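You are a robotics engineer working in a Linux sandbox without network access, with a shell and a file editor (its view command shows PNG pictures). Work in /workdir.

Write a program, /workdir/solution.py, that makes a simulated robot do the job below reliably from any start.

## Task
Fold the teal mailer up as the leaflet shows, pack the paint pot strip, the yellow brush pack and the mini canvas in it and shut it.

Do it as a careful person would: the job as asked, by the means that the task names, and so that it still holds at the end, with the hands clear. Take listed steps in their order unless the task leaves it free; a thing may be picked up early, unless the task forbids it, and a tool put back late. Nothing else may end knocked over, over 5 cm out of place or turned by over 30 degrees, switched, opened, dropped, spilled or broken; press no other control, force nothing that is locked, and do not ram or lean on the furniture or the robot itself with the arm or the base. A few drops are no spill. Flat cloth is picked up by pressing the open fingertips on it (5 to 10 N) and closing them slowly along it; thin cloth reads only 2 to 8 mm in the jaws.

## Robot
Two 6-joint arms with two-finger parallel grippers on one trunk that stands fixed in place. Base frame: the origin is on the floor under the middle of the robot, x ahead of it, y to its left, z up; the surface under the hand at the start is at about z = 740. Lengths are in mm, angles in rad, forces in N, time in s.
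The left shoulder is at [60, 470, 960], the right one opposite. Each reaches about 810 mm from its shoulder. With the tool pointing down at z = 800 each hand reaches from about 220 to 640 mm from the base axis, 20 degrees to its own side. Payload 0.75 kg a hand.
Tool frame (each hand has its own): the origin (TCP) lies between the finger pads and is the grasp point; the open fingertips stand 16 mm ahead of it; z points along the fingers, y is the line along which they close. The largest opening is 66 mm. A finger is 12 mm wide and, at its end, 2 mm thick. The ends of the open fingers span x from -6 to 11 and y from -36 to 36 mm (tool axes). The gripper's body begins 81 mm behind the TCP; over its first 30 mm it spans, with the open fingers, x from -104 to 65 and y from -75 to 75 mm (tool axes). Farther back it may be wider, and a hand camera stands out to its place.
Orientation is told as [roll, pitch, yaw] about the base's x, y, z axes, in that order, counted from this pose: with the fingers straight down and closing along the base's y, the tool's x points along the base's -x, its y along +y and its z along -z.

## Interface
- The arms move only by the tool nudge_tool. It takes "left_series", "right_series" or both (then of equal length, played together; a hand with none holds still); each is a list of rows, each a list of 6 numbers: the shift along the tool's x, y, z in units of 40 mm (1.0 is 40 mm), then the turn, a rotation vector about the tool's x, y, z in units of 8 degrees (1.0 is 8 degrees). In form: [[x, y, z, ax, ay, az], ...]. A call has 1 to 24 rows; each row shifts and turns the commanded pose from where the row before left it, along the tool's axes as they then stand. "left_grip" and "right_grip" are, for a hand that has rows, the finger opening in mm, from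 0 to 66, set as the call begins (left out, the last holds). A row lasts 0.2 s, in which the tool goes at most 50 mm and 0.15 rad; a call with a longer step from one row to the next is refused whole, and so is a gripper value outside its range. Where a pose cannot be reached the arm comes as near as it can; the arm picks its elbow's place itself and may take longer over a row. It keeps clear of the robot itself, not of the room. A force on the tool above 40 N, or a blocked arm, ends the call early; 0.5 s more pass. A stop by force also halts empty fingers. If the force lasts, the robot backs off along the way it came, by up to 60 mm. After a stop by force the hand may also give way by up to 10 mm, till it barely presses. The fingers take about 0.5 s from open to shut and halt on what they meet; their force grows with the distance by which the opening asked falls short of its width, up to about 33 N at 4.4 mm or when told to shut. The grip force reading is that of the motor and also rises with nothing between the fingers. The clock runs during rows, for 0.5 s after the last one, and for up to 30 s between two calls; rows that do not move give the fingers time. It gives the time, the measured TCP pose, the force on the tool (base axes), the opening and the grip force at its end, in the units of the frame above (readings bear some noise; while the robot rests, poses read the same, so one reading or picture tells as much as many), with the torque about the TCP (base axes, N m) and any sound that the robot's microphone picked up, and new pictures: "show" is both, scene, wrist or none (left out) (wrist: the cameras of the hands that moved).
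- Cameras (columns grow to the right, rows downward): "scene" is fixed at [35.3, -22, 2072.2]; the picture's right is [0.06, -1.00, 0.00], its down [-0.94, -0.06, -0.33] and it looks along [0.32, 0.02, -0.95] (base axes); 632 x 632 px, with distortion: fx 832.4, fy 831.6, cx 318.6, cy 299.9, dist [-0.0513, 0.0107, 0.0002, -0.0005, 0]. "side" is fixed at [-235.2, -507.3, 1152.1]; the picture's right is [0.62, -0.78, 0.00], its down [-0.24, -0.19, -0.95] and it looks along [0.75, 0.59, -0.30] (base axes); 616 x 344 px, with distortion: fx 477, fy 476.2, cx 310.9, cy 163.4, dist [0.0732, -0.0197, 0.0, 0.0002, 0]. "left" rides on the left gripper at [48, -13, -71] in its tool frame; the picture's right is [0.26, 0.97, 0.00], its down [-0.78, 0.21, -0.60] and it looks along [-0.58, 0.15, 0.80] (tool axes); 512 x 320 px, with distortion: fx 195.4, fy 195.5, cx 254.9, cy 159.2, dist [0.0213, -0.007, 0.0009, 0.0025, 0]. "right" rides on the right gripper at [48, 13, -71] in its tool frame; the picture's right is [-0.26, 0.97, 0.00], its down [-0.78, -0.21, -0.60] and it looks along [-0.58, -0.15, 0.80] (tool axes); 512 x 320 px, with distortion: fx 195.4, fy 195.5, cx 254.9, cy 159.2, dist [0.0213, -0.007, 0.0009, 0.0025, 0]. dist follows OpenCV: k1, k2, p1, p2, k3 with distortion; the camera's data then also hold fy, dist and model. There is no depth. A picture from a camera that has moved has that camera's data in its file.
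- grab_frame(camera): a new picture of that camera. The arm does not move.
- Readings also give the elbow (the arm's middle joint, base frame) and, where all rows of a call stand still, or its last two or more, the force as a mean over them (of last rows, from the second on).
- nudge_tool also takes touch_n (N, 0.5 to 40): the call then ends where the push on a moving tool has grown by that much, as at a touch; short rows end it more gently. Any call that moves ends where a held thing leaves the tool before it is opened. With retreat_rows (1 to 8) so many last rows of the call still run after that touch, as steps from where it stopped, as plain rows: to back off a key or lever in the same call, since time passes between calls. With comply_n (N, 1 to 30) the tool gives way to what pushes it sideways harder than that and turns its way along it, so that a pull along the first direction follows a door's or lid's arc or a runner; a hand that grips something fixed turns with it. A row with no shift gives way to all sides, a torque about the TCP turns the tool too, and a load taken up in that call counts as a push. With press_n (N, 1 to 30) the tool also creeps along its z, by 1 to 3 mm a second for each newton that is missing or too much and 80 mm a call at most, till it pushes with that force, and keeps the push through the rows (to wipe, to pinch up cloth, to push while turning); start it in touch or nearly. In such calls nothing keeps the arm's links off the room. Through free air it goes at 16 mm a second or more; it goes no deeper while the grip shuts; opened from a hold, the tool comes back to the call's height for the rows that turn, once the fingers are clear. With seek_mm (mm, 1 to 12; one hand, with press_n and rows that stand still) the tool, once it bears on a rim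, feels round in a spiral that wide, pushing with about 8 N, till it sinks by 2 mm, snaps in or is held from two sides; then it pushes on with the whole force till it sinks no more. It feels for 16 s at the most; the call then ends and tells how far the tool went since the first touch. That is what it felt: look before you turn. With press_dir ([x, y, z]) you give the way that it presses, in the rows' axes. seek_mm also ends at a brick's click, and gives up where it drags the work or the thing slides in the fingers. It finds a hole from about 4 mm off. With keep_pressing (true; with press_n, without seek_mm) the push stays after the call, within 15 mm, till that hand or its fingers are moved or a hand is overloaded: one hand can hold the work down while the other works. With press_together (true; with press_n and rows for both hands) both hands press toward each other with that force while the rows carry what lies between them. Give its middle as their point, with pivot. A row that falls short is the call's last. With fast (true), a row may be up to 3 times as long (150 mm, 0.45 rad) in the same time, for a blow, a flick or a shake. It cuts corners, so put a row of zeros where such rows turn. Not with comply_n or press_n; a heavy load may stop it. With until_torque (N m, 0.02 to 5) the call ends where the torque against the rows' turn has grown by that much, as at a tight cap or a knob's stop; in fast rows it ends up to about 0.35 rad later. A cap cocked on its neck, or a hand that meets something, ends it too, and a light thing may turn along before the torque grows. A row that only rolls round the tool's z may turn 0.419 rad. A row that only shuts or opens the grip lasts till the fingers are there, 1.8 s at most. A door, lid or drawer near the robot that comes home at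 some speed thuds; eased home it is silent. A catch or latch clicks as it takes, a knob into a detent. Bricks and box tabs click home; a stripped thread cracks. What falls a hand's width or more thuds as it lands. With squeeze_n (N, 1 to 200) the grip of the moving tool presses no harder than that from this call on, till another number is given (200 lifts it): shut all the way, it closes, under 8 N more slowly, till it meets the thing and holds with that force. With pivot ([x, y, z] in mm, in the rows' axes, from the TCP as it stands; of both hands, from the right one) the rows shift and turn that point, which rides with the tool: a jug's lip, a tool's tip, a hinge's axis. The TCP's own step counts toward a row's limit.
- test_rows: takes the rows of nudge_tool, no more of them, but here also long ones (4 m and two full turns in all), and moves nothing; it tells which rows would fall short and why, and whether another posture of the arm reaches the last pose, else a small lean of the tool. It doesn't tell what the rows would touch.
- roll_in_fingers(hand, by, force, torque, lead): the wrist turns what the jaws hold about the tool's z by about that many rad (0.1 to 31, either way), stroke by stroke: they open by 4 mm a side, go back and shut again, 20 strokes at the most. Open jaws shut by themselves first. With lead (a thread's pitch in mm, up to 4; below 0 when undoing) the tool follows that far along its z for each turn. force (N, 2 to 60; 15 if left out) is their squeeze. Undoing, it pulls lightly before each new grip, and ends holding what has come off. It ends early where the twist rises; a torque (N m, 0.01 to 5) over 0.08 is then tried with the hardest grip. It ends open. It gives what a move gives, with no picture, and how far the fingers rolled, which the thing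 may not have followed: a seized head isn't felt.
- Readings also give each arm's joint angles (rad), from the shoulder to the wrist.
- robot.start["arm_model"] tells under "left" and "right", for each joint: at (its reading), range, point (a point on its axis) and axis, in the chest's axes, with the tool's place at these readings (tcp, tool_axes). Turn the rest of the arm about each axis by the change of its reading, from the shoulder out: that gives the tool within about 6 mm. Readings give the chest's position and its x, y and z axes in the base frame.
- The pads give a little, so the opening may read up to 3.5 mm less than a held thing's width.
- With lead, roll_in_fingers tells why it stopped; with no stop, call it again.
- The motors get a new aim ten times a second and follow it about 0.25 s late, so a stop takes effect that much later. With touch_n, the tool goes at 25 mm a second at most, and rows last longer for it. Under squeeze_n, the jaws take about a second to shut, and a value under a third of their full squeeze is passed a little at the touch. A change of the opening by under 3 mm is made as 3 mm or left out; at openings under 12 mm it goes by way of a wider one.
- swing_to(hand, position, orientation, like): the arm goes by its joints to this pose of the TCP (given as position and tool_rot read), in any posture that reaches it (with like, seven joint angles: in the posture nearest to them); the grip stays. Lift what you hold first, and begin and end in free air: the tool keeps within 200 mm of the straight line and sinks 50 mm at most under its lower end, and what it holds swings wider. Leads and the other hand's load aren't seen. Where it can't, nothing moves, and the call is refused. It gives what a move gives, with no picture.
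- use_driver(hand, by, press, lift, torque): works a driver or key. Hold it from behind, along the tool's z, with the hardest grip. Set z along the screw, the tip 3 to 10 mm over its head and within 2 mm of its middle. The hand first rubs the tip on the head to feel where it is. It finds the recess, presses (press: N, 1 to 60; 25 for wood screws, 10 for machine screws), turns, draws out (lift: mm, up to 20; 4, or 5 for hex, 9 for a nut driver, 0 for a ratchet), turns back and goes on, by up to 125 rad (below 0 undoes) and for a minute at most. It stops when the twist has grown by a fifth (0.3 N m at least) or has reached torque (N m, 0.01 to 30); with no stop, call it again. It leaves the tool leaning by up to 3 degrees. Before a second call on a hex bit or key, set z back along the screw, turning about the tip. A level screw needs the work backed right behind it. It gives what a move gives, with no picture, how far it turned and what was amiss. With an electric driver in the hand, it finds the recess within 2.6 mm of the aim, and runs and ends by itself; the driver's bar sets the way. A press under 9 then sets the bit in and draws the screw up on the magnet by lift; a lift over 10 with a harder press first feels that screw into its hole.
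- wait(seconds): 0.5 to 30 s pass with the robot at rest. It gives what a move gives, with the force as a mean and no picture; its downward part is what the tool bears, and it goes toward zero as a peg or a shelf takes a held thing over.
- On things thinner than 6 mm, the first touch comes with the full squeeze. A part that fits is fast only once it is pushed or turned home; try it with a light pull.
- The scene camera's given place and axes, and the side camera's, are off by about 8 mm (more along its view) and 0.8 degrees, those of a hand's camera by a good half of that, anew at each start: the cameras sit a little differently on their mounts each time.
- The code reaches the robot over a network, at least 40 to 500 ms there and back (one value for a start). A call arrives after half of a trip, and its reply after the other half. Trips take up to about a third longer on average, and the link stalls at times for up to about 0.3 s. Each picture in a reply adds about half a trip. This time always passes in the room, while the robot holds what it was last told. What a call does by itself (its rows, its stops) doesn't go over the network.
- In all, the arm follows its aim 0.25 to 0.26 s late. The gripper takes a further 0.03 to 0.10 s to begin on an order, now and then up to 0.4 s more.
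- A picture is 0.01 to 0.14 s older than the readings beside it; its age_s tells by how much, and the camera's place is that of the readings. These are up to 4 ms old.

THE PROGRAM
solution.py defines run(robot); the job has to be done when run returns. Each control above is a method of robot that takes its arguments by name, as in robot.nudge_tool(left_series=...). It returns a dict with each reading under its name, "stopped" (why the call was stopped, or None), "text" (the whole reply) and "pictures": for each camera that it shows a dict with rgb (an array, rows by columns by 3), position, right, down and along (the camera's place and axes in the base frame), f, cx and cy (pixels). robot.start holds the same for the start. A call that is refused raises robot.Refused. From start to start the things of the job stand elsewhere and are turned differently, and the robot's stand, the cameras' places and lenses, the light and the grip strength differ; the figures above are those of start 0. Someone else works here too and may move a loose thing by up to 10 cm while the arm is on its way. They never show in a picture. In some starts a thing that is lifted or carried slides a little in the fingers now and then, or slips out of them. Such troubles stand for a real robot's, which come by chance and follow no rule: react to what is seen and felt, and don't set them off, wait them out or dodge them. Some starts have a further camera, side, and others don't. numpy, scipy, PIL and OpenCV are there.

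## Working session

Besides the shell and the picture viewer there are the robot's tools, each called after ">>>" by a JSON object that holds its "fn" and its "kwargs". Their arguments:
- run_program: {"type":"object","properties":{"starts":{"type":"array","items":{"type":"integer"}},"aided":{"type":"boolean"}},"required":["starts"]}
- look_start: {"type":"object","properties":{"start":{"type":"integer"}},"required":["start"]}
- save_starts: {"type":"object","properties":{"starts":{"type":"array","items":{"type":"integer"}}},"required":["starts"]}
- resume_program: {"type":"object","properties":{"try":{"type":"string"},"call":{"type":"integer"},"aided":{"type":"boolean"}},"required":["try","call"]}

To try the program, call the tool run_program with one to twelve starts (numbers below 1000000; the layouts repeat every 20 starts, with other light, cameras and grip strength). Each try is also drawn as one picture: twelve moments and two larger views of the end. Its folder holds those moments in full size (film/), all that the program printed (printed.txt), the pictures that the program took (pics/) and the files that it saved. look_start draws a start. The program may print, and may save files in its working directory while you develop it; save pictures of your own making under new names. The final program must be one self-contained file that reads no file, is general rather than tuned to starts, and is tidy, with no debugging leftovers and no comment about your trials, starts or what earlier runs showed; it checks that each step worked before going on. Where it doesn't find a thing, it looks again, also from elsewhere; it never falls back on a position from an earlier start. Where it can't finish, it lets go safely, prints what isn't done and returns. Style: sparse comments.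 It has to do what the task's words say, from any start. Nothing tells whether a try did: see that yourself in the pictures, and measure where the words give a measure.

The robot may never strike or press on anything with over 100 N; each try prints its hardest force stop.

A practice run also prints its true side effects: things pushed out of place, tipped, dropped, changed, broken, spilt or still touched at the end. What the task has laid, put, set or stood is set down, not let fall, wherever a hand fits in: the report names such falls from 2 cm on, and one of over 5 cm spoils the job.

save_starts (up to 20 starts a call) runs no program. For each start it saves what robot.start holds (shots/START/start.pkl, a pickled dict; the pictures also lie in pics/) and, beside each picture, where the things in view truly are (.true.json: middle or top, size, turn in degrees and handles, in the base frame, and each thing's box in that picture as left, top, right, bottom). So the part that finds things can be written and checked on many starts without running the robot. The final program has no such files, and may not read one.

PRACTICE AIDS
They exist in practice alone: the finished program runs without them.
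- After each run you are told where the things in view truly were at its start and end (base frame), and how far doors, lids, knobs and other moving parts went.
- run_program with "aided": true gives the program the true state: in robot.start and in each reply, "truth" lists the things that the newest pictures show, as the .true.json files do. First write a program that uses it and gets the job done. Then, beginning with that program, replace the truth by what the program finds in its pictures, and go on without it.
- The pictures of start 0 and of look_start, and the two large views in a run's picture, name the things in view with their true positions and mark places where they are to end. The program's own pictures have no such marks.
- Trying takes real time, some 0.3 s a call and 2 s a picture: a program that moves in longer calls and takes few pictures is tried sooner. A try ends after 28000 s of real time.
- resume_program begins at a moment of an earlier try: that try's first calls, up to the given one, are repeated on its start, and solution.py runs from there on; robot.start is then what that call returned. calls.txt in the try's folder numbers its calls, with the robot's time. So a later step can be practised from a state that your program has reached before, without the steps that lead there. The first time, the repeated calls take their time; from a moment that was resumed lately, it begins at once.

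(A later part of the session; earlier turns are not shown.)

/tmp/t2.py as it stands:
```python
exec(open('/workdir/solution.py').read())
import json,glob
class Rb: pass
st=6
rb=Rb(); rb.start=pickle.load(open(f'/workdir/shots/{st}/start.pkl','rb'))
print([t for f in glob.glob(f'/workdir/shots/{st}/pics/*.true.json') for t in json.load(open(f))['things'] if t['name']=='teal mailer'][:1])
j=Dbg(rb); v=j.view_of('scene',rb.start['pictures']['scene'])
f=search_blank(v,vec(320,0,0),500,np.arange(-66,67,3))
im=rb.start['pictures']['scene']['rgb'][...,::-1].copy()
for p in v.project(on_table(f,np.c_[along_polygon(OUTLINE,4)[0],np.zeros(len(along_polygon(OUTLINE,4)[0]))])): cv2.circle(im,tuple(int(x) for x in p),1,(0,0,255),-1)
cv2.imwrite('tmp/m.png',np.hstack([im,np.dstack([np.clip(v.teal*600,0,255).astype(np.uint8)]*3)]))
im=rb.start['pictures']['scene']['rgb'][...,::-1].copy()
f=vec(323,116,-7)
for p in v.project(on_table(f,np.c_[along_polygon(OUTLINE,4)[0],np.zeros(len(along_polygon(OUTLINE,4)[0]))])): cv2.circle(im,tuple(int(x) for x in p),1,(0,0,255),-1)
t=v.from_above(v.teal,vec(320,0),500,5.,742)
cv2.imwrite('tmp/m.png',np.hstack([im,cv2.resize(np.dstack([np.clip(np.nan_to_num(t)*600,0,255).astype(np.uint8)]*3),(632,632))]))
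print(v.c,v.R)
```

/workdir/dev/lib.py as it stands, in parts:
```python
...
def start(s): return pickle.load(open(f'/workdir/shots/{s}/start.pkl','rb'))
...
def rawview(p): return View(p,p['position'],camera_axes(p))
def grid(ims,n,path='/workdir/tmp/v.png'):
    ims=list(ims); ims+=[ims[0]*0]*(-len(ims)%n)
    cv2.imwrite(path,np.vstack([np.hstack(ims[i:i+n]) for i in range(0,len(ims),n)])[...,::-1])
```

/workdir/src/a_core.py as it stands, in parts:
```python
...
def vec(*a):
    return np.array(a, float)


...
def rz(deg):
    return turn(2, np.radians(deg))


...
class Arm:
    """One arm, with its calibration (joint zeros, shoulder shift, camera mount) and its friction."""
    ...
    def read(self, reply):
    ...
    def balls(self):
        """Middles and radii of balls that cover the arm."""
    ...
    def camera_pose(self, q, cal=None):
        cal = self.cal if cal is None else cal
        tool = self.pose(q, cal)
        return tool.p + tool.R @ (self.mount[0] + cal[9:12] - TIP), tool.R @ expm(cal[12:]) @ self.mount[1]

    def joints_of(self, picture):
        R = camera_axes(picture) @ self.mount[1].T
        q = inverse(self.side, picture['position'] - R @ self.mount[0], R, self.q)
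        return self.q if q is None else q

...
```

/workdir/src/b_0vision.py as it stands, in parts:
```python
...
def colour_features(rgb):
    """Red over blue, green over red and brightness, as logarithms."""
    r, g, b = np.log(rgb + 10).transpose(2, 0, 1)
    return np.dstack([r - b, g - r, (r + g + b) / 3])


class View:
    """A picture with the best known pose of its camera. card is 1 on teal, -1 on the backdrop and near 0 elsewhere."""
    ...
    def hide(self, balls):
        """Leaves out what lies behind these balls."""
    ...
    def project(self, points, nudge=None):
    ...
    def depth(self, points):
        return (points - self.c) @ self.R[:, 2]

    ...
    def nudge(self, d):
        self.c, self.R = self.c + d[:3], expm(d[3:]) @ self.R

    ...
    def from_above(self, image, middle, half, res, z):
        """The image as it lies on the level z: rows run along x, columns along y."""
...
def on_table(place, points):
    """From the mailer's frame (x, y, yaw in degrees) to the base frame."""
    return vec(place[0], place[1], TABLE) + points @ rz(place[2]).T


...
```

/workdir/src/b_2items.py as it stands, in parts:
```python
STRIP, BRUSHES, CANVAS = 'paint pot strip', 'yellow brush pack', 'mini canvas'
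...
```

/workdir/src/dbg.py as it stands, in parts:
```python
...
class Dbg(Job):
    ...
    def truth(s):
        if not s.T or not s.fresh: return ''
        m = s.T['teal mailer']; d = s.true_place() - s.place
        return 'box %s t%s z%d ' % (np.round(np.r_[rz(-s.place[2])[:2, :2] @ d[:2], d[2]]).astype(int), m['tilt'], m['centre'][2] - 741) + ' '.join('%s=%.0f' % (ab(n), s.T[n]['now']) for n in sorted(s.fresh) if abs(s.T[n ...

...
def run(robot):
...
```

```bash
cd /workdir && cat src/f_pack.py src/g_lid.py src/h_job.py
```

```text
BEDS = {STRIP: (24, CARD), BRUSHES: (-12, CARD), CANVAS: (5, CARD + 17)}
SIDE_SPOTS = {STRIP: 450, BRUSHES: 500, CANVAS: 320}


def item_outline(name, place):
    corners = np.array([(1, 1), (1, -1), (-1, -1), (-1, 1)]) * SIZES[name][:2] / 2
    return along_polygon(corners, 5)[0] @ rz(place[2])[:2, :2].T + place[:2]


def in_the_way(name, place):
    x, y = np.abs(item_outline(name, place)).T
    return np.any((y < 340) & (x < 680) | (y < 405) & (x > 330) & (x < 500))


def lean_in_tray(u):
    """The hand leans toward the robot so that its body clears the upright lid."""
    return np.interp(u, [-12, 5, 24], [-7, -16, -26])


def above(grasp):
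    """The pose from which the hand's camera sees the whole of an item."""
    return grasp.backed(88).shifted(30 * grasp.R[:, 0])


class Packer(Folder):
    """Finds the items, puts them out of the way and later into the tray."""

    def __init__(self, robot):
        super().__init__(robot)
        self.items, self.packed = {}, set()

    def in_tray(self, place):
        u, v, _ = self.local(vec(*place[:2], 0))
        return self.angles['back wall'] > 45 and abs(u) < 62 and abs(v) < 104

    def well_packed(self, name, place):
        u, v = np.array([self.local(vec(*p, 0))[:2] for p in item_outline(name, place)]).T
        return np.abs(v).max() < 85 and np.abs(u).max() < 52 and (name == CANVAS or abs(u.mean() - BEDS[name][0]) < 13)

    def travel(self, arm, pose, **args):
        """Once the lid stands, the way leads along a lane at the hand's own side of the tray."""
        def in_lane(pose):
            short = max(0, 300 - arm.side * self.local(pose.p)[1]) * (self.angles['back wall'] > 45)
            return pose.shifted(rz(self.place[2])[:, 1] * arm.side * short)

        return self.reach({arm: arm.route(in_lane(arm.goal), in_lane(pose), pose)}, tolerance=2.5, **args)

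    def grasp_at(self, name, place, axes):
        R = rz(place[2]) @ axes
        level = BEDS[name][1] if self.in_tray(place) else 0
        height = 5 + 6 * abs(R[2, 0]) + abs(R[2, 1]) * SIZES[name][1] / 2
        return Pose((*place[:2], TABLE + level + height), R)

    def plan_grasp(self, arm, name, place):
        """Tool axes in the item's frame: as upright as the reach allows, the hand's body away from the leaflet."""
        if self.in_tray(place):
            spin = (place[2] - self.place[2] + 90 * arm.side + 90) % 180 - 90 - 90 * arm.side
            R = rz(self.place[2]) @ tool(lean_in_tray(self.local(vec(*place[:2], 0))[0]), 0, spin)
            return rz(-place[2]) @ R, 0
        options = []
        for flip, along, across in itertools.product((0, 180), range(-36, 37, 4), range(-18, 19, 3)):
            axes = rz(flip) @ tool(along, across)
            grasp = self.grasp_at(name, place, axes)
            farthest = max((grasp.p + grasp.R @ p)[0] for p in ((-106, 0, -116), (0, 75, -97), (0, -75, -97)))
            options.append((abs(along) + 4 * abs(across) + 0.3 * max(0, farthest - 600) + 3 * grasp.R[1, 0] * -arm.side,
                            len(options), axes, along, grasp))
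        for _, _, axes, along, grasp in sorted(options):
            if arm.reaches(grasp) and arm.reaches(above(grasp)):
                return axes, along
        raise Failed('the %s is out of reach' % name)

    def spot(self, arm, name, place, reach, least=0.3):
        """Looks for an item near a place with the hand's camera."""
        level = TABLE + (BEDS[name][1] if self.in_tray(place) else 0)
        score, seen = find_item(self.look(arm.name), name, place, reach, level)
        if score < least:
            raise Failed('the %s is not where it was' % name)
        seen[2] = place[2] + (seen[2] - place[2] + 90) % 180 - 90
        return seen

    def take(self, name, place):
        """Picks an item up. Returns the arm, and its lean along the item."""
        arm = self.left if (name == STRIP if self.in_tray(place) else place[1] > self.place[1]) else self.right
        width, height = SIZES[name][1:]
        for _ in range(4):
            axes, along = self.plan_grasp(arm, name, place)
            self.travel(arm, above(self.grasp_at(name, place, axes)), grip={arm: 66})
            before, place = place, self.spot(arm, name, place, 132)
            if norm(place - before) > 20:
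                continue
            grasp = self.grasp_at(name, place, axes)
            self.reach({arm: grasp.backed(height + 12)})
            before, place = place, self.spot(arm, name, place, 132, least=0.15)
            if norm(place - before) < 12:
                break
            self.move({arm: above(grasp)}, free=True)
        else:
            raise Failed('the %s does not lie still' % name)
        self.move({arm: arm.goal}, grip={arm: min(66, width + (13 if self.in_tray(place) else 20))})
        self.move({arm: grasp}, step=6)
        if arm.pose().p[2] > grasp.p[2] + 5:
            raise Failed('a finger has landed on the %s' % name)
        self.move({arm: arm.goal}, grip={arm: 0}, squeeze_n=12 if name == CANVAS else 20, hold=6)
        self.check_held(arm, name)
        self.move({arm: grasp.backed(90 if self.in_tray(place) else 34)}, step=12, free=True, loosely=0)
        self.check_held(arm, name)
        return arm, along

    def check_held(self, arm, name):
        if not -9 < arm.width - SIZES[name][1] < 4:
            raise Failed('the %s is not between the fingers' % name)

    def slid(self, arm, name, along):
        """How far a long item has slid along the tool's x, by the hand's camera."""
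        view, now = self.look(arm.name), arm.pose()
        axes = now.R @ tool(along).T
        view.c = axes.T @ (view.c - now.p) + vec(0, 0, TABLE + 5 + 6 * abs(cos_sin(along)[1]))
        view.R = axes.T @ view.R
        score, place = find_item(view, name, (0, 0), 45, yaws=(0, 180))
        return axes[:, 0] * place[0] * (score > 0.2 and abs(place[0]) > 6)

    def set_down(self, arm, name, pose):
        self.move({arm: [pose.backed(8), pose.pushing(-3 * UP)]}, step=7, hold=2, loosely=0)
        self.move({arm: arm.pose()}, grip={arm: min(66, SIZES[name][1] + 11)}, squeeze_n=200, hold=3)
        self.move({arm: pose.backed(75)}, step=12, free=True)
        self.move({arm: above(pose)}, grip={arm: 66}, free=True, hold=2)

    def put_aside(self, name):
        """Moves an item to a free spot beside the room that the folding needs."""
        self.items[name] = self.locate(name)
        arm, along = self.take(name, self.items[name])
        others = np.concatenate([item_outline(other, place) for other, place in self.items.items() if other != name])
        spots = [vec(x, y * arm.side, yaw) for y in (450, 500) for x in range(290, 620, 15) for yaw in (0, 180)]
        for spot in sorted(spots, key=lambda p: abs(p[0] - SIDE_SPOTS[name]) + 3 * abs(p[1])):
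            pose = self.grasp_at(name, spot, tool(along))
            gap = np.linalg.norm(item_outline(name, spot)[:, None] - others, axis=2).min()
            if gap > 32 and not in_the_way(name, spot) and arm.reaches(pose) and arm.reaches(above(pose)):
                break
        else:
            raise Failed('there is no room for the %s' % name)
        self.travel(arm, pose.shifted(30 * UP), step=18, loosely=0)
        self.check_held(arm, name)
        self.set_down(arm, name, pose)
        self.items[name] = self.spot(arm, name, spot, 60)

    def pack(self, name):
        place = self.locate(name)
        if self.in_tray(place) and self.well_packed(name, place):
            return self.packed.add(name)
        arm, along = self.take(name, place)
        u, level = BEDS[name]
        spin = -90 * arm.side
        bed = vec(*on_table(self.place, vec(u, 0, 0))[:2], self.place[2] + spin)
        pose = self.grasp_at(name, bed, rz(-spin) @ tool(lean_in_tray(u), 0, spin) @ DOWN @ tool(along))
        self.travel(arm, pose.backed(95), step=18, loosely=0)
        self.check_held(arm, name)
        if name != CANVAS:
            pose = pose.shifted(-self.slid(arm, name, along))
        self.reach({arm: pose.backed(70)}, loosely=0)
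        self.set_down(arm, name, pose)
        try:
            if self.well_packed(name, self.spot(arm, name, bed, 60, least=0.25)):
                self.packed.add(name)
        finally:
            self.travel(arm, self.ready(arm))


def on_lid(name, u, v, lid=0, flap=0):
    return on_panel(name, {'back wall': 90, 'lid': lid, name: lid if name == 'lid' else flap}, u, v)


class Closer(Packer):
    """Creases the lid's flaps and shuts it."""

    def crease_tuck_flap(self):
        arm = self.left

        def path(t):
            p, M = on_lid('tuck flap', 262, 58, np.interp(t, [0, 40], [0, -4]), t)
            return p, M @ ry(90) @ hand(arm, 0, 66, 90), -4 * UP * np.clip(t / 30, 0, 1)

        self.move({arm: arm.route(self.at((-20, 220, 260), hand(arm, 0, 50, 60)))}, grip={arm: 44}, free=True)
        self.clasp(self.right, v=28, z=30, lean=8)
        begin = min(self.angles['tuck flap'], 50)
        start = self.at(*path(begin)).pushing()
        self.reach({arm: arm.route(start.backed(85))}, tolerance=3)
        self.reach({arm: start}, step=12)
        self.pinch(arm, 'the tuck flap')
        self.expect({'tuck flap': 64})
        self.sweep(arm, path, [begin, 55, 85, 115], most=0)
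        self.pause(4)
        self.ease(arm, path, [115, 69])
        self.move({arm: arm.goal}, grip={arm: 30}, hold=2)
        self.move({arm: [arm.goal.backed(80), arm.goal.backed(130)]}, step=15, free=True)
        self.unclasp(self.right)

    def crease_wing(self, arm):
        name = arm.name + ' lid wing'

        def path(t):
            R = hand(arm, np.interp(t, [20, 100], [8, -15]), np.interp(t, [40, 100], [50, 58]), -90)
            p, M = on_lid(name, 176, arm.side * np.interp(t, [30, 80], [131, 128]),
                          np.interp(t, [0, 30, 80, 140], [0, 5, 1, -3]), max(t, 0))
            return p + touching(-M[:, 2], R) - vec(min(t, 0), 0, 0), R, np.zeros(3)

        self.clasp(self.other(arm), v=28, z=30, lean=8)
        start = self.at(*path(-20))
        self.reach({arm: arm.route(start.backed(50).shifted(30 * UP)) + [start]}, grip={arm: 0}, tolerance=3)
        self.expect({name: 93})
        self.sweep(arm, path, [-20, 10, 35, 65, 100, 130, 150, 164], 2, most=7, step=6)
        self.pause(4)
        self.ease(arm, path, [164, 72], step=10)
        self.move({arm: arm.goal.backed(70)}, free=True)
        self.unclasp(self.other(arm))

    def pin(self, arm):
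        """Holds the tray down by the top of a side wall."""
        R = hand(arm, 0, 48, 0)
        top = lambda z, force=0: self.at((15, 99.5 * arm.side, z), R, -force * UP)
        self.reach({arm: arm.route(self.at((15, 170 * arm.side, 130), R)) + [top(76)]}, grip={arm: 0})
        self.move({arm: [top(65, 5), top(64, 18)]}, step=4, hold=2)

    def unpin(self, arm):
        light = arm.goal.pushing()
        self.move({arm: [light, light.backed(12)]}, step=5, hold=0)
        self.move({arm: light.backed(90)}, free=True)

    def lower_lid(self):
        """A fingertip on the lid's top edge leads it down, so that its crease takes a set."""
        arm = self.left

        def path(t):
            p, M = on_lid('lid', 240.2, -10, t)
            return (p + vec(np.interp(t, [0, 60], [-1, 5]), 0, 3), hand(arm, 0, np.interp(t, [0, 70], [45, 30]), 0),
                    -M[:, 0] * np.interp(t, [0, 15, 30, 50, 80], [13, 13, 6, 3, 0]))

        self.move({arm: arm.route(self.at((-70, 180, 240), hand(arm, 0, 20, -60)))}, grip={arm: 0}, free=True)
        self.pin(self.right)
        begin = self.angles['lid'] - 1
        p, R, force = path(begin)
        self.reach({arm: arm.route(self.at(p + vec(-10, 50, 45), R)) + [self.at(p + 16 * UP, R)]}, tolerance=2)
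        self.move({arm: [self.at(p + 2 * UP, R, -3 * UP), self.at(p, R, force)]}, step=4)
        self.expect({'lid': 52})
        self.sweep(arm, path, [begin] + [t for t in (12, 26, 45, 65, 84) if t > begin + 4], 3, most=6, step=4)
        self.pause(5)
        self.ease(arm, path, [84, 42], step=8)
        self.move({arm: arm.goal.shifted(30 * UP)}, free=True)
        self.unpin(self.right)

    def shut_lid(self):
        """The open jaws take the lid's edge in their crook: one finger bends the tuck flap in, the other presses down."""
        arm, keys = self.left, range(5)
        R = hand(arm, -38, 0, -90)
        upper = 16.5 * jaw(R, UP)

        def path(t):
            p, M = on_lid('tuck flap', 240.2 + np.interp(t, [1, 4], [32, 25]), -30,
                          np.interp(t, keys, [50, 55, 56, 67, 78]), np.interp(t, keys, [35, 88, 121, 122, 115]))
            return (p - 2 * M[:, 2] + upper,
                    M[:, 2] * np.interp(t, [0.5, 2, 4], [0, 4, 3]) - UP * np.interp(t, [2, 4], [0, 3]))

        self.move({arm: arm.route(self.at((-90, 150, 190), hand(arm, -30, 5, -90)))}, grip={arm: 33}, free=True)
        self.pin(self.right)
        p = path(0)[0]
        self.reach({arm: arm.route(self.at(p + vec(-15, 0, 25), R)) + [self.at(p, R)]}, tolerance=3)
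        extra = np.zeros(3)
        for first, last in ((0, 1), (1, 2), (2, 2), (2, 3), (3, 4)):
            legs = [path(t) for t in np.linspace(first, last, 6)[1:]]
            self.move(self.braced(arm, [self.at(p, R, force + extra) for p, force in legs]), step=10)
            extra = np.clip(extra + (path(last)[0] - self.tips(arm)) * (0.45, 0.2, 0.3), -7, 7)
        self.expect({'lid': 90, 'tuck flap': 88})
        R = hand(arm, -8, 0, -90)
        ahead = jaw(R, vec(1, 0, 0))
        self.move(self.braced(arm, [self.at(path(4)[0] + upper - 16.5 * ahead + vec(-6, 0, 1), R, -3 * UP)]), step=5)
        on_top = lambda z, force=0: self.at(vec(-38, -30, z) - 22 * ahead, R, -force * UP)
        self.move({arm: on_top(80, 3)}, grip={arm: 44}, step=5)
        self.move({arm: on_top(63, 8)}, step=4, hold=2)
        self.move({arm: on_top(62, 18)}, step=5, hold=12)
        self.move({arm: [on_top(66), on_top(100), self.at((-110, 40, 170), R)]}, step=8)
        self.unpin(self.right)


class Job(Closer):
    def __init__(self, robot):
        super().__init__(robot)
        self.done = []

    def steps(self):
        """Each step: what it achieves, how it is done, and how to tell that it has worked."""
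        a = self.angles
        for name in SIZES:
            yield ('making room at the ' + name, partial(self.put_aside, name),
                   lambda name=name: not in_the_way(name, self.items[name]))
        yield 'placing the blank', partial(self.slide, BLANK_PLACE), lambda: not self.astray(BLANK_PLACE, 18, 5)
        yield 'the back wall', self.fold_back_wall, lambda: a['back wall'] > 79
        yield 'placing the blank again', partial(self.slide, BOX_PLACE), lambda: not self.astray(BOX_PLACE, 14, 4)
        yield 'the front wall', self.fold_front_wall, lambda: a['front wall'] > 79
        for arm in (self.right, self.left):
            yield ('the %s ears' % arm.name, partial(self.fold_ears, arm),
                   lambda arm=arm: min(a[arm.name + ' front ear'], a[arm.name + ' back ear']) >= EAR_IN)
        for arm in self.arms:
            yield 'the %s side wall' % arm.name, partial(self.fold_side_wall, arm), partial(self.wall_locked, arm)
        for name in SIZES:
            yield 'packing the ' + name, partial(self.pack, name), lambda name=name: name in self.packed
        yield 'the tuck flap', self.crease_tuck_flap, lambda: a['tuck flap'] > 48
        for arm in self.arms:
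            yield ('the %s wing of the lid' % arm.name, partial(self.crease_wing, arm),
                   lambda arm=arm: a[arm.name + ' lid wing'] > 80)
        yield 'lowering the lid', self.lower_lid, lambda: a['lid'] > 42
        yield 'shutting the lid', self.shut_lid, lambda: a['lid'] > 85

    def wall_locked(self, arm):
        if self.angles[arm.name + ' outer wall'] < 80:
            return False
        held = {**wall_angles(arm.name, WALL_STATES[-1]), arm.name + ' front ear': 90, arm.name + ' back ear': 90}
        if arm is self.right:
            held.update({'front wall': 90, 'back wall': 90})
        self.angles.update(held)
        self.loose -= set(held)
        return True

    def attempt(self, what, action):
        try:
            action()
        except (Failed, self.robot.Refused) as trouble:
            print('Trouble with %s: %s' % (what, trouble))
            self.let_go()
        self.survey()

    def work(self):
        if self.place is None:
            self.calibrate()
            self.items = {name: self.locate(name) for name in SIZES}
        for what, action, worked in self.steps():
            for tries in range(6):
                if what in self.done or worked():
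                    break
                if tries == 5:
                    raise Failed('%s did not work' % what)
                self.attempt(what, action)
            self.done.append(what)


def run(robot):
    job = Job(robot)
    try:
        job.work()
    except (Failed, robot.Refused) as trouble:
        job.let_go()
        print('Gave up: %s. Not done: %s.' % (trouble, ', '.join(s[0] for s in job.steps() if s[0] not in job.done)))
```

```bash
cd /workdir && cat src/b_1mailer.py src/dbg.py; cat dev/mk dev/logs.py dev/lib.py; ls; ls runs | tail -20; ls shots | head -60
```

```text
HINGES = [name for name, panel in PANELS.items() if panel.parent]
PANEL_EDGES = {name: [np.c_[a, np.zeros(len(a))] for a in along_polygon(panel.outline, 5)]
               for name, panel in PANELS.items()}


def faces(view, place, angles):
    """For each panel the turn and shift that take its outline to the face that the camera sees."""
    M, out = rz(place[2]), {}
    for name, (R, t) in folded(angles).items():
        R, t = M @ R, vec(place[0], place[1], TABLE) + M @ t
        out[name] = R, t + R[:, 2] * CARD * ((view.c - t) @ R[:, 2] > 0)
    return out


def silhouette(view, place, angles):
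    mask = np.zeros(view.card.shape, np.uint8)
    for name, (R, t) in faces(view, place, angles).items():
        corners = PANELS[name].corners @ R[:, :2].T + t
        if view.depth(corners).min() > 20:
            cv2.fillPoly(mask, [np.int32(np.clip(view.project(corners), -9000, 9000) * 16)], 1, shift=4)
    return mask


def overlap(views, place, angles):
    """Teal area within the model's silhouette, less the area of backdrop within it, in square mm."""
    return sum(view.card[silhouette(view, place, angles) > 0].sum() * view.mm_per_pixel(place) ** 2 for view in views)


def search_mailer(view, place, angles, reach, spread):
    """Coarse place of the part-folded mailer, by matching its silhouette."""
    res, pad, z = 5.0, 68, TABLE + 20
    n = int(reach / res)
    card = np.nan_to_num(view.from_above(view.card, place, (n + pad) * res, res, z))
    best = 0, place
    for yaw in place[2] + np.arange(-spread, spread + 1, 3):
        shape = view.from_above(np.float32(silhouette(view, vec(*place[:2], yaw), angles)), place, pad * res, res, z)
        match = cv2.matchTemplate(card, np.nan_to_num(shape), cv2.TM_CCORR)
        i, j = np.unravel_index(match.argmax(), match.shape)
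        if match[i, j] > best[0]:
            best = match[i, j], vec(place[0] + (i - n) * res, place[1] + (j - n) * res, yaw)
    return best[1]


def silhouette_edges(view, place, angles, radius):
    """For each panel: those of its points that lie on the silhouette, where they are seen, and the normals there."""
    mask = np.float32(cv2.morphologyEx(silhouette(view, place, angles), cv2.MORPH_CLOSE, np.ones((5, 5))))
    found = {}
    for name, (R, t) in faces(view, place, angles).items():
        points, ways = PANEL_EDGES[name]
        at, normal = edge_normals(view, points @ R.T + t, ways @ R.T)
        behind, ahead = sample(mask, np.stack([at - 2.5 * normal, at + 2.5 * normal]))
        normal *= np.sign(np.nan_to_num(behind - ahead))[:, None]
        good, target = card_edges(view, at, normal, max(3, round(radius / view.mm_per_pixel(place))))
        good &= (np.abs(behind - ahead) > 0.9) & (view.depth(points @ R.T + t) > 20)
        if good.any():
            found[name] = points[good], target[good], normal[good]
    return found


def search_angles(views, place, angles, choices):
    """Tries each group's other angles, and takes them where the silhouette then fits clearly better."""
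    def score(trial):
        return overlap(views, place, trial) - 4 * sum(abs(trial[name] - angles[name]) for name in HINGES)

    best, top = angles, score(angles)
    for group in choices + choices[:2]:
        for choice in group:
            trial = {**best, **choice}
            gain = score(trial) - top
            if gain > 200:
                best, top = trial, top + gain
    return best


def fit_mailer(views, place, angles, loose, radii=(14, 9, 6, 4)):
    """Place and hinge angles that fit the silhouette's edges, and the number of edge points that agree."""
    mean = np.r_[place, [angles[name] for name in HINGES]]
    sigma = np.r_[20, 20, 10, [5 if name in loose else 0.7 for name in HINGES]]
    z, agreeing = np.zeros(len(mean)), 0

    def state(z):
        x = mean + z * sigma
        return x[:3], dict(zip(HINGES, x[3:]))

    def errors(z):
        out = [z]
        for view, found in zip(views, edges):
            frames = faces(view, *state(z))
            if found:
                points = np.concatenate([e[0] @ frames[name][0].T + frames[name][1] for name, e in found.items()])
                target, normal = (np.concatenate([e[k] for e in found.values()]) for k in (1, 2))
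                e = np.sum((view.project(points) - target) * normal, 1) * view.mm_per_pixel(place) / 1.5
                out.append(e / (1 + e * e / (radius / 4) ** 2) ** 0.35)
        return np.concatenate(out)

    for radius in radii:
        edges = [silhouette_edges(view, *state(z), radius) for view in views]
        fit = least_squares(errors, z, method='lm', xtol=1e-2, ftol=1e-3, max_nfev=200)
        z, agreeing = fit.x, np.sum(np.abs(fit.fun[len(z):]) < 1)
    return state(z) + (agreeing,)


import pickle, time, base64, zlib, traceback
np.set_printoptions(precision=1, suppress=True, linewidth=220)
REF = {'teal mailer': (0, 0), 'back wall': (91.1, 0), 'front wall': (-90.9, 0), 'lid': (180.4, 0), 'tuck flap': (266, 0)}
for _n, _s in (('left', 1), ('right', -1)):
    REF.update({_n + ' back ear': (89.7, _s * 127.3), _n + ' front ear': (-89.7, _s * 127.3), _n + ' inner wall': (0, _s * 198.35), _n + ' outer wall': (0, _s * 133), _n + ' wall top': (0, _s * 165.8), _n + ' lid wing': (181.7, _s * 113.8)})
ab = lambda n: ''.join(w[0] for w in n.split()) if ' ' in n else n
SHOW = False
STOP_AFTER = None
MAX_TRIES = 3


class Halt(Exception): pass


class Dbg(Job):
    def __init__(s, robot):
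        s.n = 0; s.T = {}; s.fresh = set(); s.log = []; s.lines = []; s.fix = None; s.verbose = True; s.tries = {}
        super().__init__(robot)
        s.note(robot.start)

    def note(s, r):
        for t in r.get('truth', []): s.T[t['name'].replace('teal mailer ', '')] = t
        s.fresh = {t['name'].replace('teal mailer ', '') for t in r.get('truth', [])}

    def call(s, name, **args):
        h = s.heard
        where = [f.name for f in traceback.extract_stack()[:-1] if f.name not in ('call', 'move', 'reach', 'wrapped', '<lambda>', '<listcomp>', 'look')][-2:]
        if SHOW and name == 'nudge_tool' and 'show' not in args and (SHOW is True or set(where) & set(SHOW)): args['show'] = 'wrist'
        try: r = super().call(name, **args)
        except s.robot.Refused as e: s.say('REFUSED', name, e); raise
        s.n += 1; s.note(r); s.reply = r
        if r['stopped']: s.say('STOP', where, r['stopped'][:90])
        if s.heard != h: s.say('SOUND', where[-1], s.heard[len(h):])
        pics = {k: {**p, 'rgb': cv2.imencode('.jpg', p['rgb'], [1, 97, cv2.IMWRITE_JPEG_SAMPLING_FACTOR, cv2.IMWRITE_JPEG_SAMPLING_FACTOR_444])[1]} for k, p in (r.get('pictures') or {}).items()}
        s.log.append(dict(n=s.n, name=name, where=where, text=r['text'], t=r.get('t'), **{a.name: dict(q=a.q, aim=a.aim, cmd=a.command, way=a.way, felt=a.felt, w=a.width, goal=(a.goal.p, a.goal.R, a.goal.force), cal=a.cal) for a in s.arms}, truth=r.get('truth'), pictures=pics or None, scene_fix=s.scene_fix, place=s.place, angles=dict(s.angles), loose=set(s.loose), fix=s.fix))
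        if name == 'nudge_tool' and s.place is not None and s.fix is not None:
            s.rep('/'.join(where), *[a for a in s.arms if a.name + '_series' in args], quiet=True)
        return r

    def say(s, *a, quiet=False):
        line = '%d ' % s.n + ' '.join(str(x) for x in a); s.lines.append(('  ' if quiet else '') + line)
        if s.verbose and not quiet: print(line)

    def true_place(s):
        if s.fix is None:
            names = [n for n in s.fresh if n in REF]
            a = np.array([complex(*REF[n]) for n in names]); b = np.array([complex(*s.T[n]['centre'][:2]) for n in names])
            r = np.sum((b - b.mean()) * np.conj(a - a.mean())); r /= abs(r); o = b.mean() - r * a.mean()
            p = vec(o.real, o.imag, np.degrees(np.angle(r)))
            dy = s.place[2] - p[2]; s.fix = vec(*(s.place[:2] - rz(dy)[:2, :2] @ p[:2]), dy)
        m = s.T['teal mailer']
        return s.fixed(vec(*m['centre'][:2], (m['yaw'] + 270) % 360 - 180))

    def fixed(s, p): return vec(*(rz(s.fix[2])[:2, :2] @ p[:2] + s.fix[:2]), p[2] + s.fix[2])

    def truth(s):
        if not s.T or not s.fresh: return ''
        m = s.T['teal mailer']; d = s.true_place() - s.place
        return 'box %s t%s z%d ' % (np.round(np.r_[rz(-s.place[2])[:2, :2] @ d[:2], d[2]]).astype(int), m['tilt'], m['centre'][2] - 741) + ' '.join('%s=%.0f' % (ab(n), s.T[n]['now']) for n in sorted(s.fresh) if abs(s.T[n].get('now', 0)) > 1.5 and (n in s.loose or abs(s.T[n]['now'] - s.angles[n]) > 4))

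    def rep(s, tag, *arms, quiet=False):
        M = rz(s.place[2]); o = tag + ' '; I = lambda v: str(np.round(v).astype(int))
        for a in arms:
            p = a.pose().p
            o += '%s %s e%s F%s w%.1f | ' % (a.name[0].upper(), I(s.local(p)), I(M.T @ (p - a.goal.p)), I(M.T @ a.felt), a.width)
        s.say(o + s.truth(), quiet=quiet)

    def snap(s, *cams):
        for c in cams: s.call('grab_frame', camera=c)
        s.say('snap', s.truth())

    def calibrate(s):
        super().calibrate()
        if s.T: s.true_place()
        s.say('cal', s.place, s.fix)

    def item(s, name):
        t = s.T[name]; return s.fixed(vec(*t['centre'][:2], t['yaw']))

    def item_error(s, name, p):
        if name not in s.T: return ''
        t = s.item(name); return 'err %s %d%s' % (np.round(rz(-t[2])[:2, :2] @ (p - t)[:2]), (p[2] - t[2] + 90) % 180 - 90, '' if name in s.fresh else ' (stale)')

    def locate(s, name):
        n = s.n; p = super().locate(name); s.say('locate', ab(name), np.round(p), s.item_error(name, p), s.n - n, quiet=s.n - n < 2); return p

    def spot(s, arm, name, *a, **k):
        p = super().spot(arm, name, *a, **k); s.say('spot', ab(name), np.round(p), s.item_error(name, p), quiet=True); return p

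    def attempt(s, what, action):
        s.tries[what] = s.tries.get(what, 0) + 1
        if s.tries[what] > MAX_TRIES: raise Halt('tries')
        s.say('>', what, quiet=True)
        def wrapped():
            try: action()
            except Exception as e: s.say('TROUBLE', str(e)[:80], [(f.name, f.lineno) for f in traceback.extract_tb(e.__traceback__)][1:-1], quiet=isinstance(e, Failed)); raise
        before = {n: s.T[n].get('now', 0) for n in s.T}
        super().attempt(what, wrapped)
        o = ''
        if s.T:
            d = s.true_place() - s.place
            o = 'err%s ' % np.round(d).astype(int) + ' '.join('%s=%.0f/%.0f' % (ab(n), s.T[n]['now'], s.angles[n]) for n in HINGES if n in s.T and (abs(s.T[n]['now'] - before.get(n, 0)) > 6 or abs(s.T[n]['now'] - s.angles[n]) > 12))
            for n in SIZES:
                if n in what and 'pack' in what[:5]: p = s.item(n); o += ' item %s yaw %d z%d tilt %s' % (np.round(s.local(vec(*p[:2], 0))[:2]), (p[2] - s.place[2]) % 180 - 90, s.T[n]['centre'][2] - 740, s.T[n]['tilt'])
        s.say(what.replace('the ', '').replace('making room at', 'aside')[:18], np.round(s.place).astype(int), o)
        s.checkpoint(str(s.n))
        if STOP_AFTER and STOP_AFTER in what: raise Halt('stop')

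    def save(s):
        pickle.dump(s.log, open('log.pkl', 'wb')); open('lines.txt', 'w').write('\n'.join(s.lines) + '\n')

    def checkpoint(s, tag):
        skip = ('robot', 'log', 'lines', 'left', 'right', 'arms', 'reply')
        plain = lambda a: {k: ((v.p, v.R, v.force) if isinstance(v, Pose) else v) for k, v in a.__dict__.items()}
        d = dict(job={k: v for k, v in s.__dict__.items() if k not in skip}, left=plain(s.left), right=plain(s.right))
        open('state_%s.txt' % tag, 'w').write('STATE = %r\n' % base64.b64encode(zlib.compress(pickle.dumps(d))).decode())

    @classmethod
    def restore(cls, robot, state):
        d = pickle.loads(zlib.decompress(base64.b64decode(state)))
        s = cls.__new__(cls); s.angles = dict.fromkeys(HINGES, 0.); s.loose = set(); s.items = {}; s.packed = set(); s.done = []
        s.__dict__.update(d['job']); s.robot = robot; s.log = []; s.lines = []; s.tries = {}
        for h in ('left', 'right'):
            a = Arm.__new__(Arm); a.lost = False; a.__dict__.update(d[h]); a.goal = Pose(*a.goal); setattr(s, h, a)
        s.arms = s.left, s.right
        return s


STATE = None
def experiment(j): j.work()
def run(robot):
    j = Dbg.restore(robot, STATE) if STATE else Dbg(robot)
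    try:
        experiment(j)
        j.say('FINISHED')
    except (Halt, Failed) as e:
        j.say('HALT', e)
    except Exception:
        j.say(traceback.format_exc()[-600:])
    j.save()
#!/bin/bash
# dev/mk [experiment.py|-] [state file] ['extra code']
cd /workdir; cat src/[a-h]_*.py src/dbg.py > solution.py
[ -n "$1" ] && [ "$1" != - ] && cat dev/$1.py >> solution.py
[ -n "$2" ] && [ "$2" != - ] && cat $2 >> solution.py
[ -n "$3" ] && echo "$3" >> solution.py
python3 -c "import ast;ast.parse(open('/workdir/solution.py').read())"
exec(open('/workdir/dev/lib.py').read())
import zlib, base64
def mounts(s=16):
    st=start(s); return {h:Arm(h,st) for h in ('left','right')}
def views(run, cams=('scene','left','right')):
    s=int(run.split('start')[1]); log=pickle.load(open(f'/workdir/runs/{run}/log.pkl','rb'))
    arms=mounts(s if s<20 else 16)
    T={}
    for e in log:
        for t in e['truth'] or []: T[t['name'].replace('teal mailer ','')]=t
        for cam,p in (e['pictures'] or {}).items():
            if cam not in cams: continue
            if cam=='scene': v=rawview(p); v.nudge(e['scene_fix'])
            else:
                a=arms[cam]; a.cal=e[cam]['cal']; a.q=e[cam]['q']; v=View(p,*a.camera_pose(a.joints_of(p)))
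            for h,a in arms.items(): a.cal=e[h]['cal']; a.q=e[h]['q']; a.width=e[h]['w']; v.hide(a.balls() if h!=cam else [])
            v.raw=p['rgb']; v.cam=cam; v.n=e['n']; v.T=dict(T); v.place=e['place']; v.e=e
            yield v
def crop(v,place,half=300,size=300):
    c=v.project(on_table(place,vec(0,0,60))); r=half*v.lens['f']/v.depth(on_table(place,vec(0,0,60)))
    M=np.float32([[size/2/r,0,size/2-c[0]*size/2/r],[0,size/2/r,size/2-c[1]*size/2/r]])
    return cv2.warpAffine(v.raw,M,(size,size)),M
import pickle, json, glob, sys, time
for f in sorted(glob.glob('/workdir/src/[a-h]_*.py')): exec(compile(open(f).read(), f, 'exec'))
np.set_printoptions(precision=1, suppress=True, linewidth=200)
def start(s): return pickle.load(open(f'/workdir/shots/{s}/start.pkl','rb'))
def truth(s,cam='scene'):
    t=json.load(open(f'/workdir/shots/{s}/pics/000_{cam}.true.json')); t=t if isinstance(t,list) else t.get('things',t)
    return {e['name']:e for e in t}
def rawview(p): return View(p,p['position'],camera_axes(p))
def grid(ims,n,path='/workdir/tmp/v.png'):
    ims=list(ims); ims+=[ims[0]*0]*(-len(ims)%n)
    cv2.imwrite(path,np.vstack([np.hstack(ims[i:i+n]) for i in range(0,len(ims),n)])[...,::-1])
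dev
old
pics
runs
shots
solution.py
src
start0
tmp
044_start16
045_start16
046_start16
047_start16
048_start16
049_start16
050_start16
051_start16
052_start16
053_start16
054_start16
055_start16
056_start16
057_start16
058_start16
059_start16
060_start16
060_start19
060_start2
060_start5
0
1
10
11
12
13
14
15
16
17
18
19
2
3
4
5
6
7
8
9
```

```bash
cd /workdir && cat tmp/t2.py tmp/t3.py; cat dev/exp.py; ls runs/060_start16 | head -40; cat dev/ed.py
```

```text
exec(open('/workdir/dev/logs.py').read())
exec(open('/workdir/runs/053_start16/state_tray.txt').read()); fix=pickle.loads(zlib.decompress(base64.b64decode(STATE)))['job']['fix']
def tp(t): return vec(*(rz(fix[2])[:2,:2]@t['centre'][:2]+fix[:2]),t['yaw']+fix[2])
ims=[]
for v in views('059_start16'):
    for name in SIZES:
        if name not in [t['name'] for t in v.e['truth']]: continue
        t=v.T[name]; P=tp(t)
        if v.cam!='scene' and norm(P[:2]-v.c[:2])>150: continue
        t0=time.time(); lvl=t['centre'][2]-SIZES[name][2]/2
        s,p=find_item(v,name,P+vec(20,-30,0),110,lvl)
        print(v.cam,v.n,name,'%.2f'%s,rz(-P[2])[:2,:2]@(p-P)[:2],'%.1f'%((p[2]-P[2]+90)%180-90),'z',lvl,t['tilt'],'%.1fs'%(time.time()-t0))
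exec(open('/workdir/dev/logs.py').read())
for s in range(20):
    st=start(s); T=truth(s); v=rawview(st['pictures']['scene'])
    for h in ('left','right'): v.hide(Arm(h,st).balls())
    o='%2d f%d '%(s,v.lens['f'])
    for name in SIZES:
        sc,p=find_item(v,name,vec(480,0),560)
        if name in T:
            P=T[name]['centre']; sc2,p2=find_item(v,name,vec(*P[:2]),30)
            o+='| %.2f %s'%(sc2,'ok          ' if norm(p[:2]-p2[:2])<6 else '%.2f %d,%d'%(sc,*p[:2]))
        else: o+='| hidden %.2f %d,%d'%(sc,*p[:2])
    print(o)
calls.txt
film
film.png
lines.txt
log.pkl
pics
printed.txt
solution.py
state_160.txt
state_170.txt
state_224.txt
state_257.txt
state_290.txt
state_322.txt
state_356.txt
state_36.txt
state_394.txt
state_423.txt
state_442.txt
state_462.txt
state_483.txt
state_56.txt
state_76.txt
state_86.txt
def sub(f,a,b,n=None):
    f='/workdir/src/'+f; s=open(f).read(); assert a in s,(f,a); open(f,'w').write(s.replace(a,b))
def between(f,a,b,new):
    f='/workdir/src/'+f; s=open(f).read(); i=s.index(a); k=s.index(b,i) if b else len(s); open(f,'w').write(s[:i]+new+s[k:])cat: dev/exp.py: No such file or directory
```

```bash
cd /workdir && cat > dev/logs.py <<'EOF'
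exec(open('/workdir/dev/lib.py').read())
import zlib, base64
def mounts(s=16):
    st=start(s); return {h:Arm(h,st) for h in ('left','right')}
def decode(p):
    return {**p,'rgb':cv2.imdecode(p['rgb'],1)} if p['rgb'].ndim<3 else p
def getlog(run): return pickle.load(open(f'/workdir/runs/{run}/log.pkl','rb'))
def views(run, cams=('scene','left','right'), calls=None):
    s=int(run.split('start')[1]); log=getlog(run)
    arms=mounts(s%20)
    T={}
    for e in log:
        for t in e['truth'] or []: T[t['name'].replace('teal mailer ','')]=t
        if calls is not None and e['n'] not in calls: continue
        for cam,p in (e['pictures'] or {}).items():
            if cam not in cams: continue
            p=decode(p)
            for h,a in arms.items():
                a.cal=e[h]['cal']; a.q=e[h]['q']; a.width=e[h]['w']
                if 'mount' in e[h]: a.mount=e[h]['mount']
            if cam=='scene': v=rawview(p); v.nudge(e['scene_fix'])
            elif cam=='side': v=rawview(p)
            else:
                a=arms[cam]; v=View(p,*a.camera_pose(a.joints_of(p)))
            for h,a in arms.items(): v.hide(a.balls() if h!=cam else [])
            v.raw=p['rgb']; v.cam=cam; v.n=e['n']; v.T=dict(T); v.place=e['place']; v.e=e
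            yield v
def tplace(v,name):
    fix=v.e['fix'] if v.e.get('fix') is not None else np.zeros(3); t=v.T[name]
    return vec(*(rz(fix[2])[:2,:2]@t['centre'][:2]+fix[:2]),t['yaw']+fix[2])
def crop(v,place,half=300,size=300,z=60):
    c=v.project(on_table(place,vec(0,0,z))); r=half*v.lens['f']/v.depth(on_table(place,vec(0,0,z)))
    M=np.float32([[size/2/r,0,size/2-c[0]*size/2/r],[0,size/2/r,size/2-c[1]*size/2/r]])
    return cv2.warpAffine(v.raw,M,(size,size)),M
def label(im,t):
    im=np.ascontiguousarray(im); cv2.putText(im,str(t),(2,12),0,0.45,(255,0,255),1); return im
EOF
sed -i "s/cal=a.cal) for a in s.arms}/cal=a.cal, mount=a.mount) for a in s.arms}/" src/dbg.py
cat > tmp/t4.py <<'EOF'
exec(open('/workdir/dev/logs.py').read())
ims=[]
for s in range(20):
    st=start(s); T=truth(s); v=rawview(st['pictures']['scene'])
    if CANVAS not in T: ims.append(np.zeros((241,241,3),np.uint8)); continue
    P=T[CANVAS]['centre']
    im=np.nan_to_num(v.from_above(np.float32(st['pictures']['scene']['rgb']),P,120,1.0,756))[::-1,::-1].astype(np.uint8)
    f=colour_features(np.nan_to_num(v.from_above(v.rgb,P,120,1.0,756)))
    ims.append(label(im,s))
    print(s,np.round(P),v.table,np.round(np.median(f[105:135,105:135].reshape(-1,3),0)-v.table,2).tolist())
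grid(ims,5)
EOF
python3 tmp/t4.py
```

```text
0 [ 518. -208.  748.] [ 0.4 -0.2  4.9] [-0.3700000047683716, 0.14000000059604645, 0.38999998569488525]
1 [ 427. -202.  748.] [ 0.4 -0.2  5.1] [0.009999999776482582, -0.07999999821186066, -1.399999976158142]
2 [ 484. -188.  748.] [ 0.4 -0.1  4.9] [-0.36000001430511475, 0.14000000059604645, 0.47999998927116394]
3 [ 326. -336.  748.] [ 0.4 -0.1  4.9] [-0.2800000011920929, 0.10999999940395355, 0.23999999463558197]
4 [ 550. -226.  748.] [ 0.5 -0.2  5. ] [-0.3700000047683716, 0.14000000059604645, 0.47999998927116394]
5 [ 430. -272.  748.] [ 0.5 -0.2  5. ] [-0.3799999952316284, 0.12999999523162842, 0.38999998569488525]
6 [ 369. -283.  748.] [ 0.3 -0.1  5.1] [-0.25999999046325684, 0.10000000149011612, 0.33000001311302185]
7 [ 417. -304.  748.] [ 0.4 -0.1  5.1] [-0.36000001430511475, 0.11999999731779099, 0.3499999940395355]
8 [ 264. -251.  748.] [ 0.3 -0.1  4.9] [-0.17000000178813934, 0.029999999329447746, -0.2800000011920929]
9 [ 280. -337.  748.] [ 0.6 -0.2  4.9] [-0.4099999964237213, 0.15000000596046448, 0.4300000071525574]
10 [ 357. -305.  748.] [ 0.3 -0.1  5.2] [-0.23999999463558197, 0.09000000357627869, 0.28999999165534973]
11 [ 398. -308.  748.] [ 0.4 -0.1  5. ] [-0.12999999523162842, 0.029999999329447746, -0.3199999928474426]
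12 [ 417. -490.  748.] [ 0.4 -0.1  5. ] [-0.28999999165534973, 0.10999999940395355, 0.33000001311302185]
13 [ 347. -329.  748.] [ 0.5 -0.2  4.9] [-0.4000000059604645, 0.15000000596046448, 0.4399999976158142]
14 [ 368. -245.  748.] [ 0.4 -0.2  5. ] [-0.33000001311302185, 0.12999999523162842, 0.3700000047683716]
15 [ 426. -247.  748.] [ 0.4 -0.2  5.2] [-0.11999999731779099, 0.019999999552965164, -0.4699999988079071]
16 [ 454. -358.  748.] [ 0.5 -0.2  4.9] [-0.1599999964237213, -0.029999999329447746, -1.0]
17 [ 258. -238.  748.] [ 0.4 -0.2  5. ] [-0.27000001072883606, 0.10000000149011612, 0.23999999463558197]
18 [ 455. -252.  748.] [ 0.4 -0.1  5. ] [-0.18000000715255737, 0.009999999776482582, -0.8600000143051147]
19 [ 286. -345.  748.] [ 0.3 -0.1  4.8] [-0.25999999046325684, 0.09000000357627869, 0.5]
```

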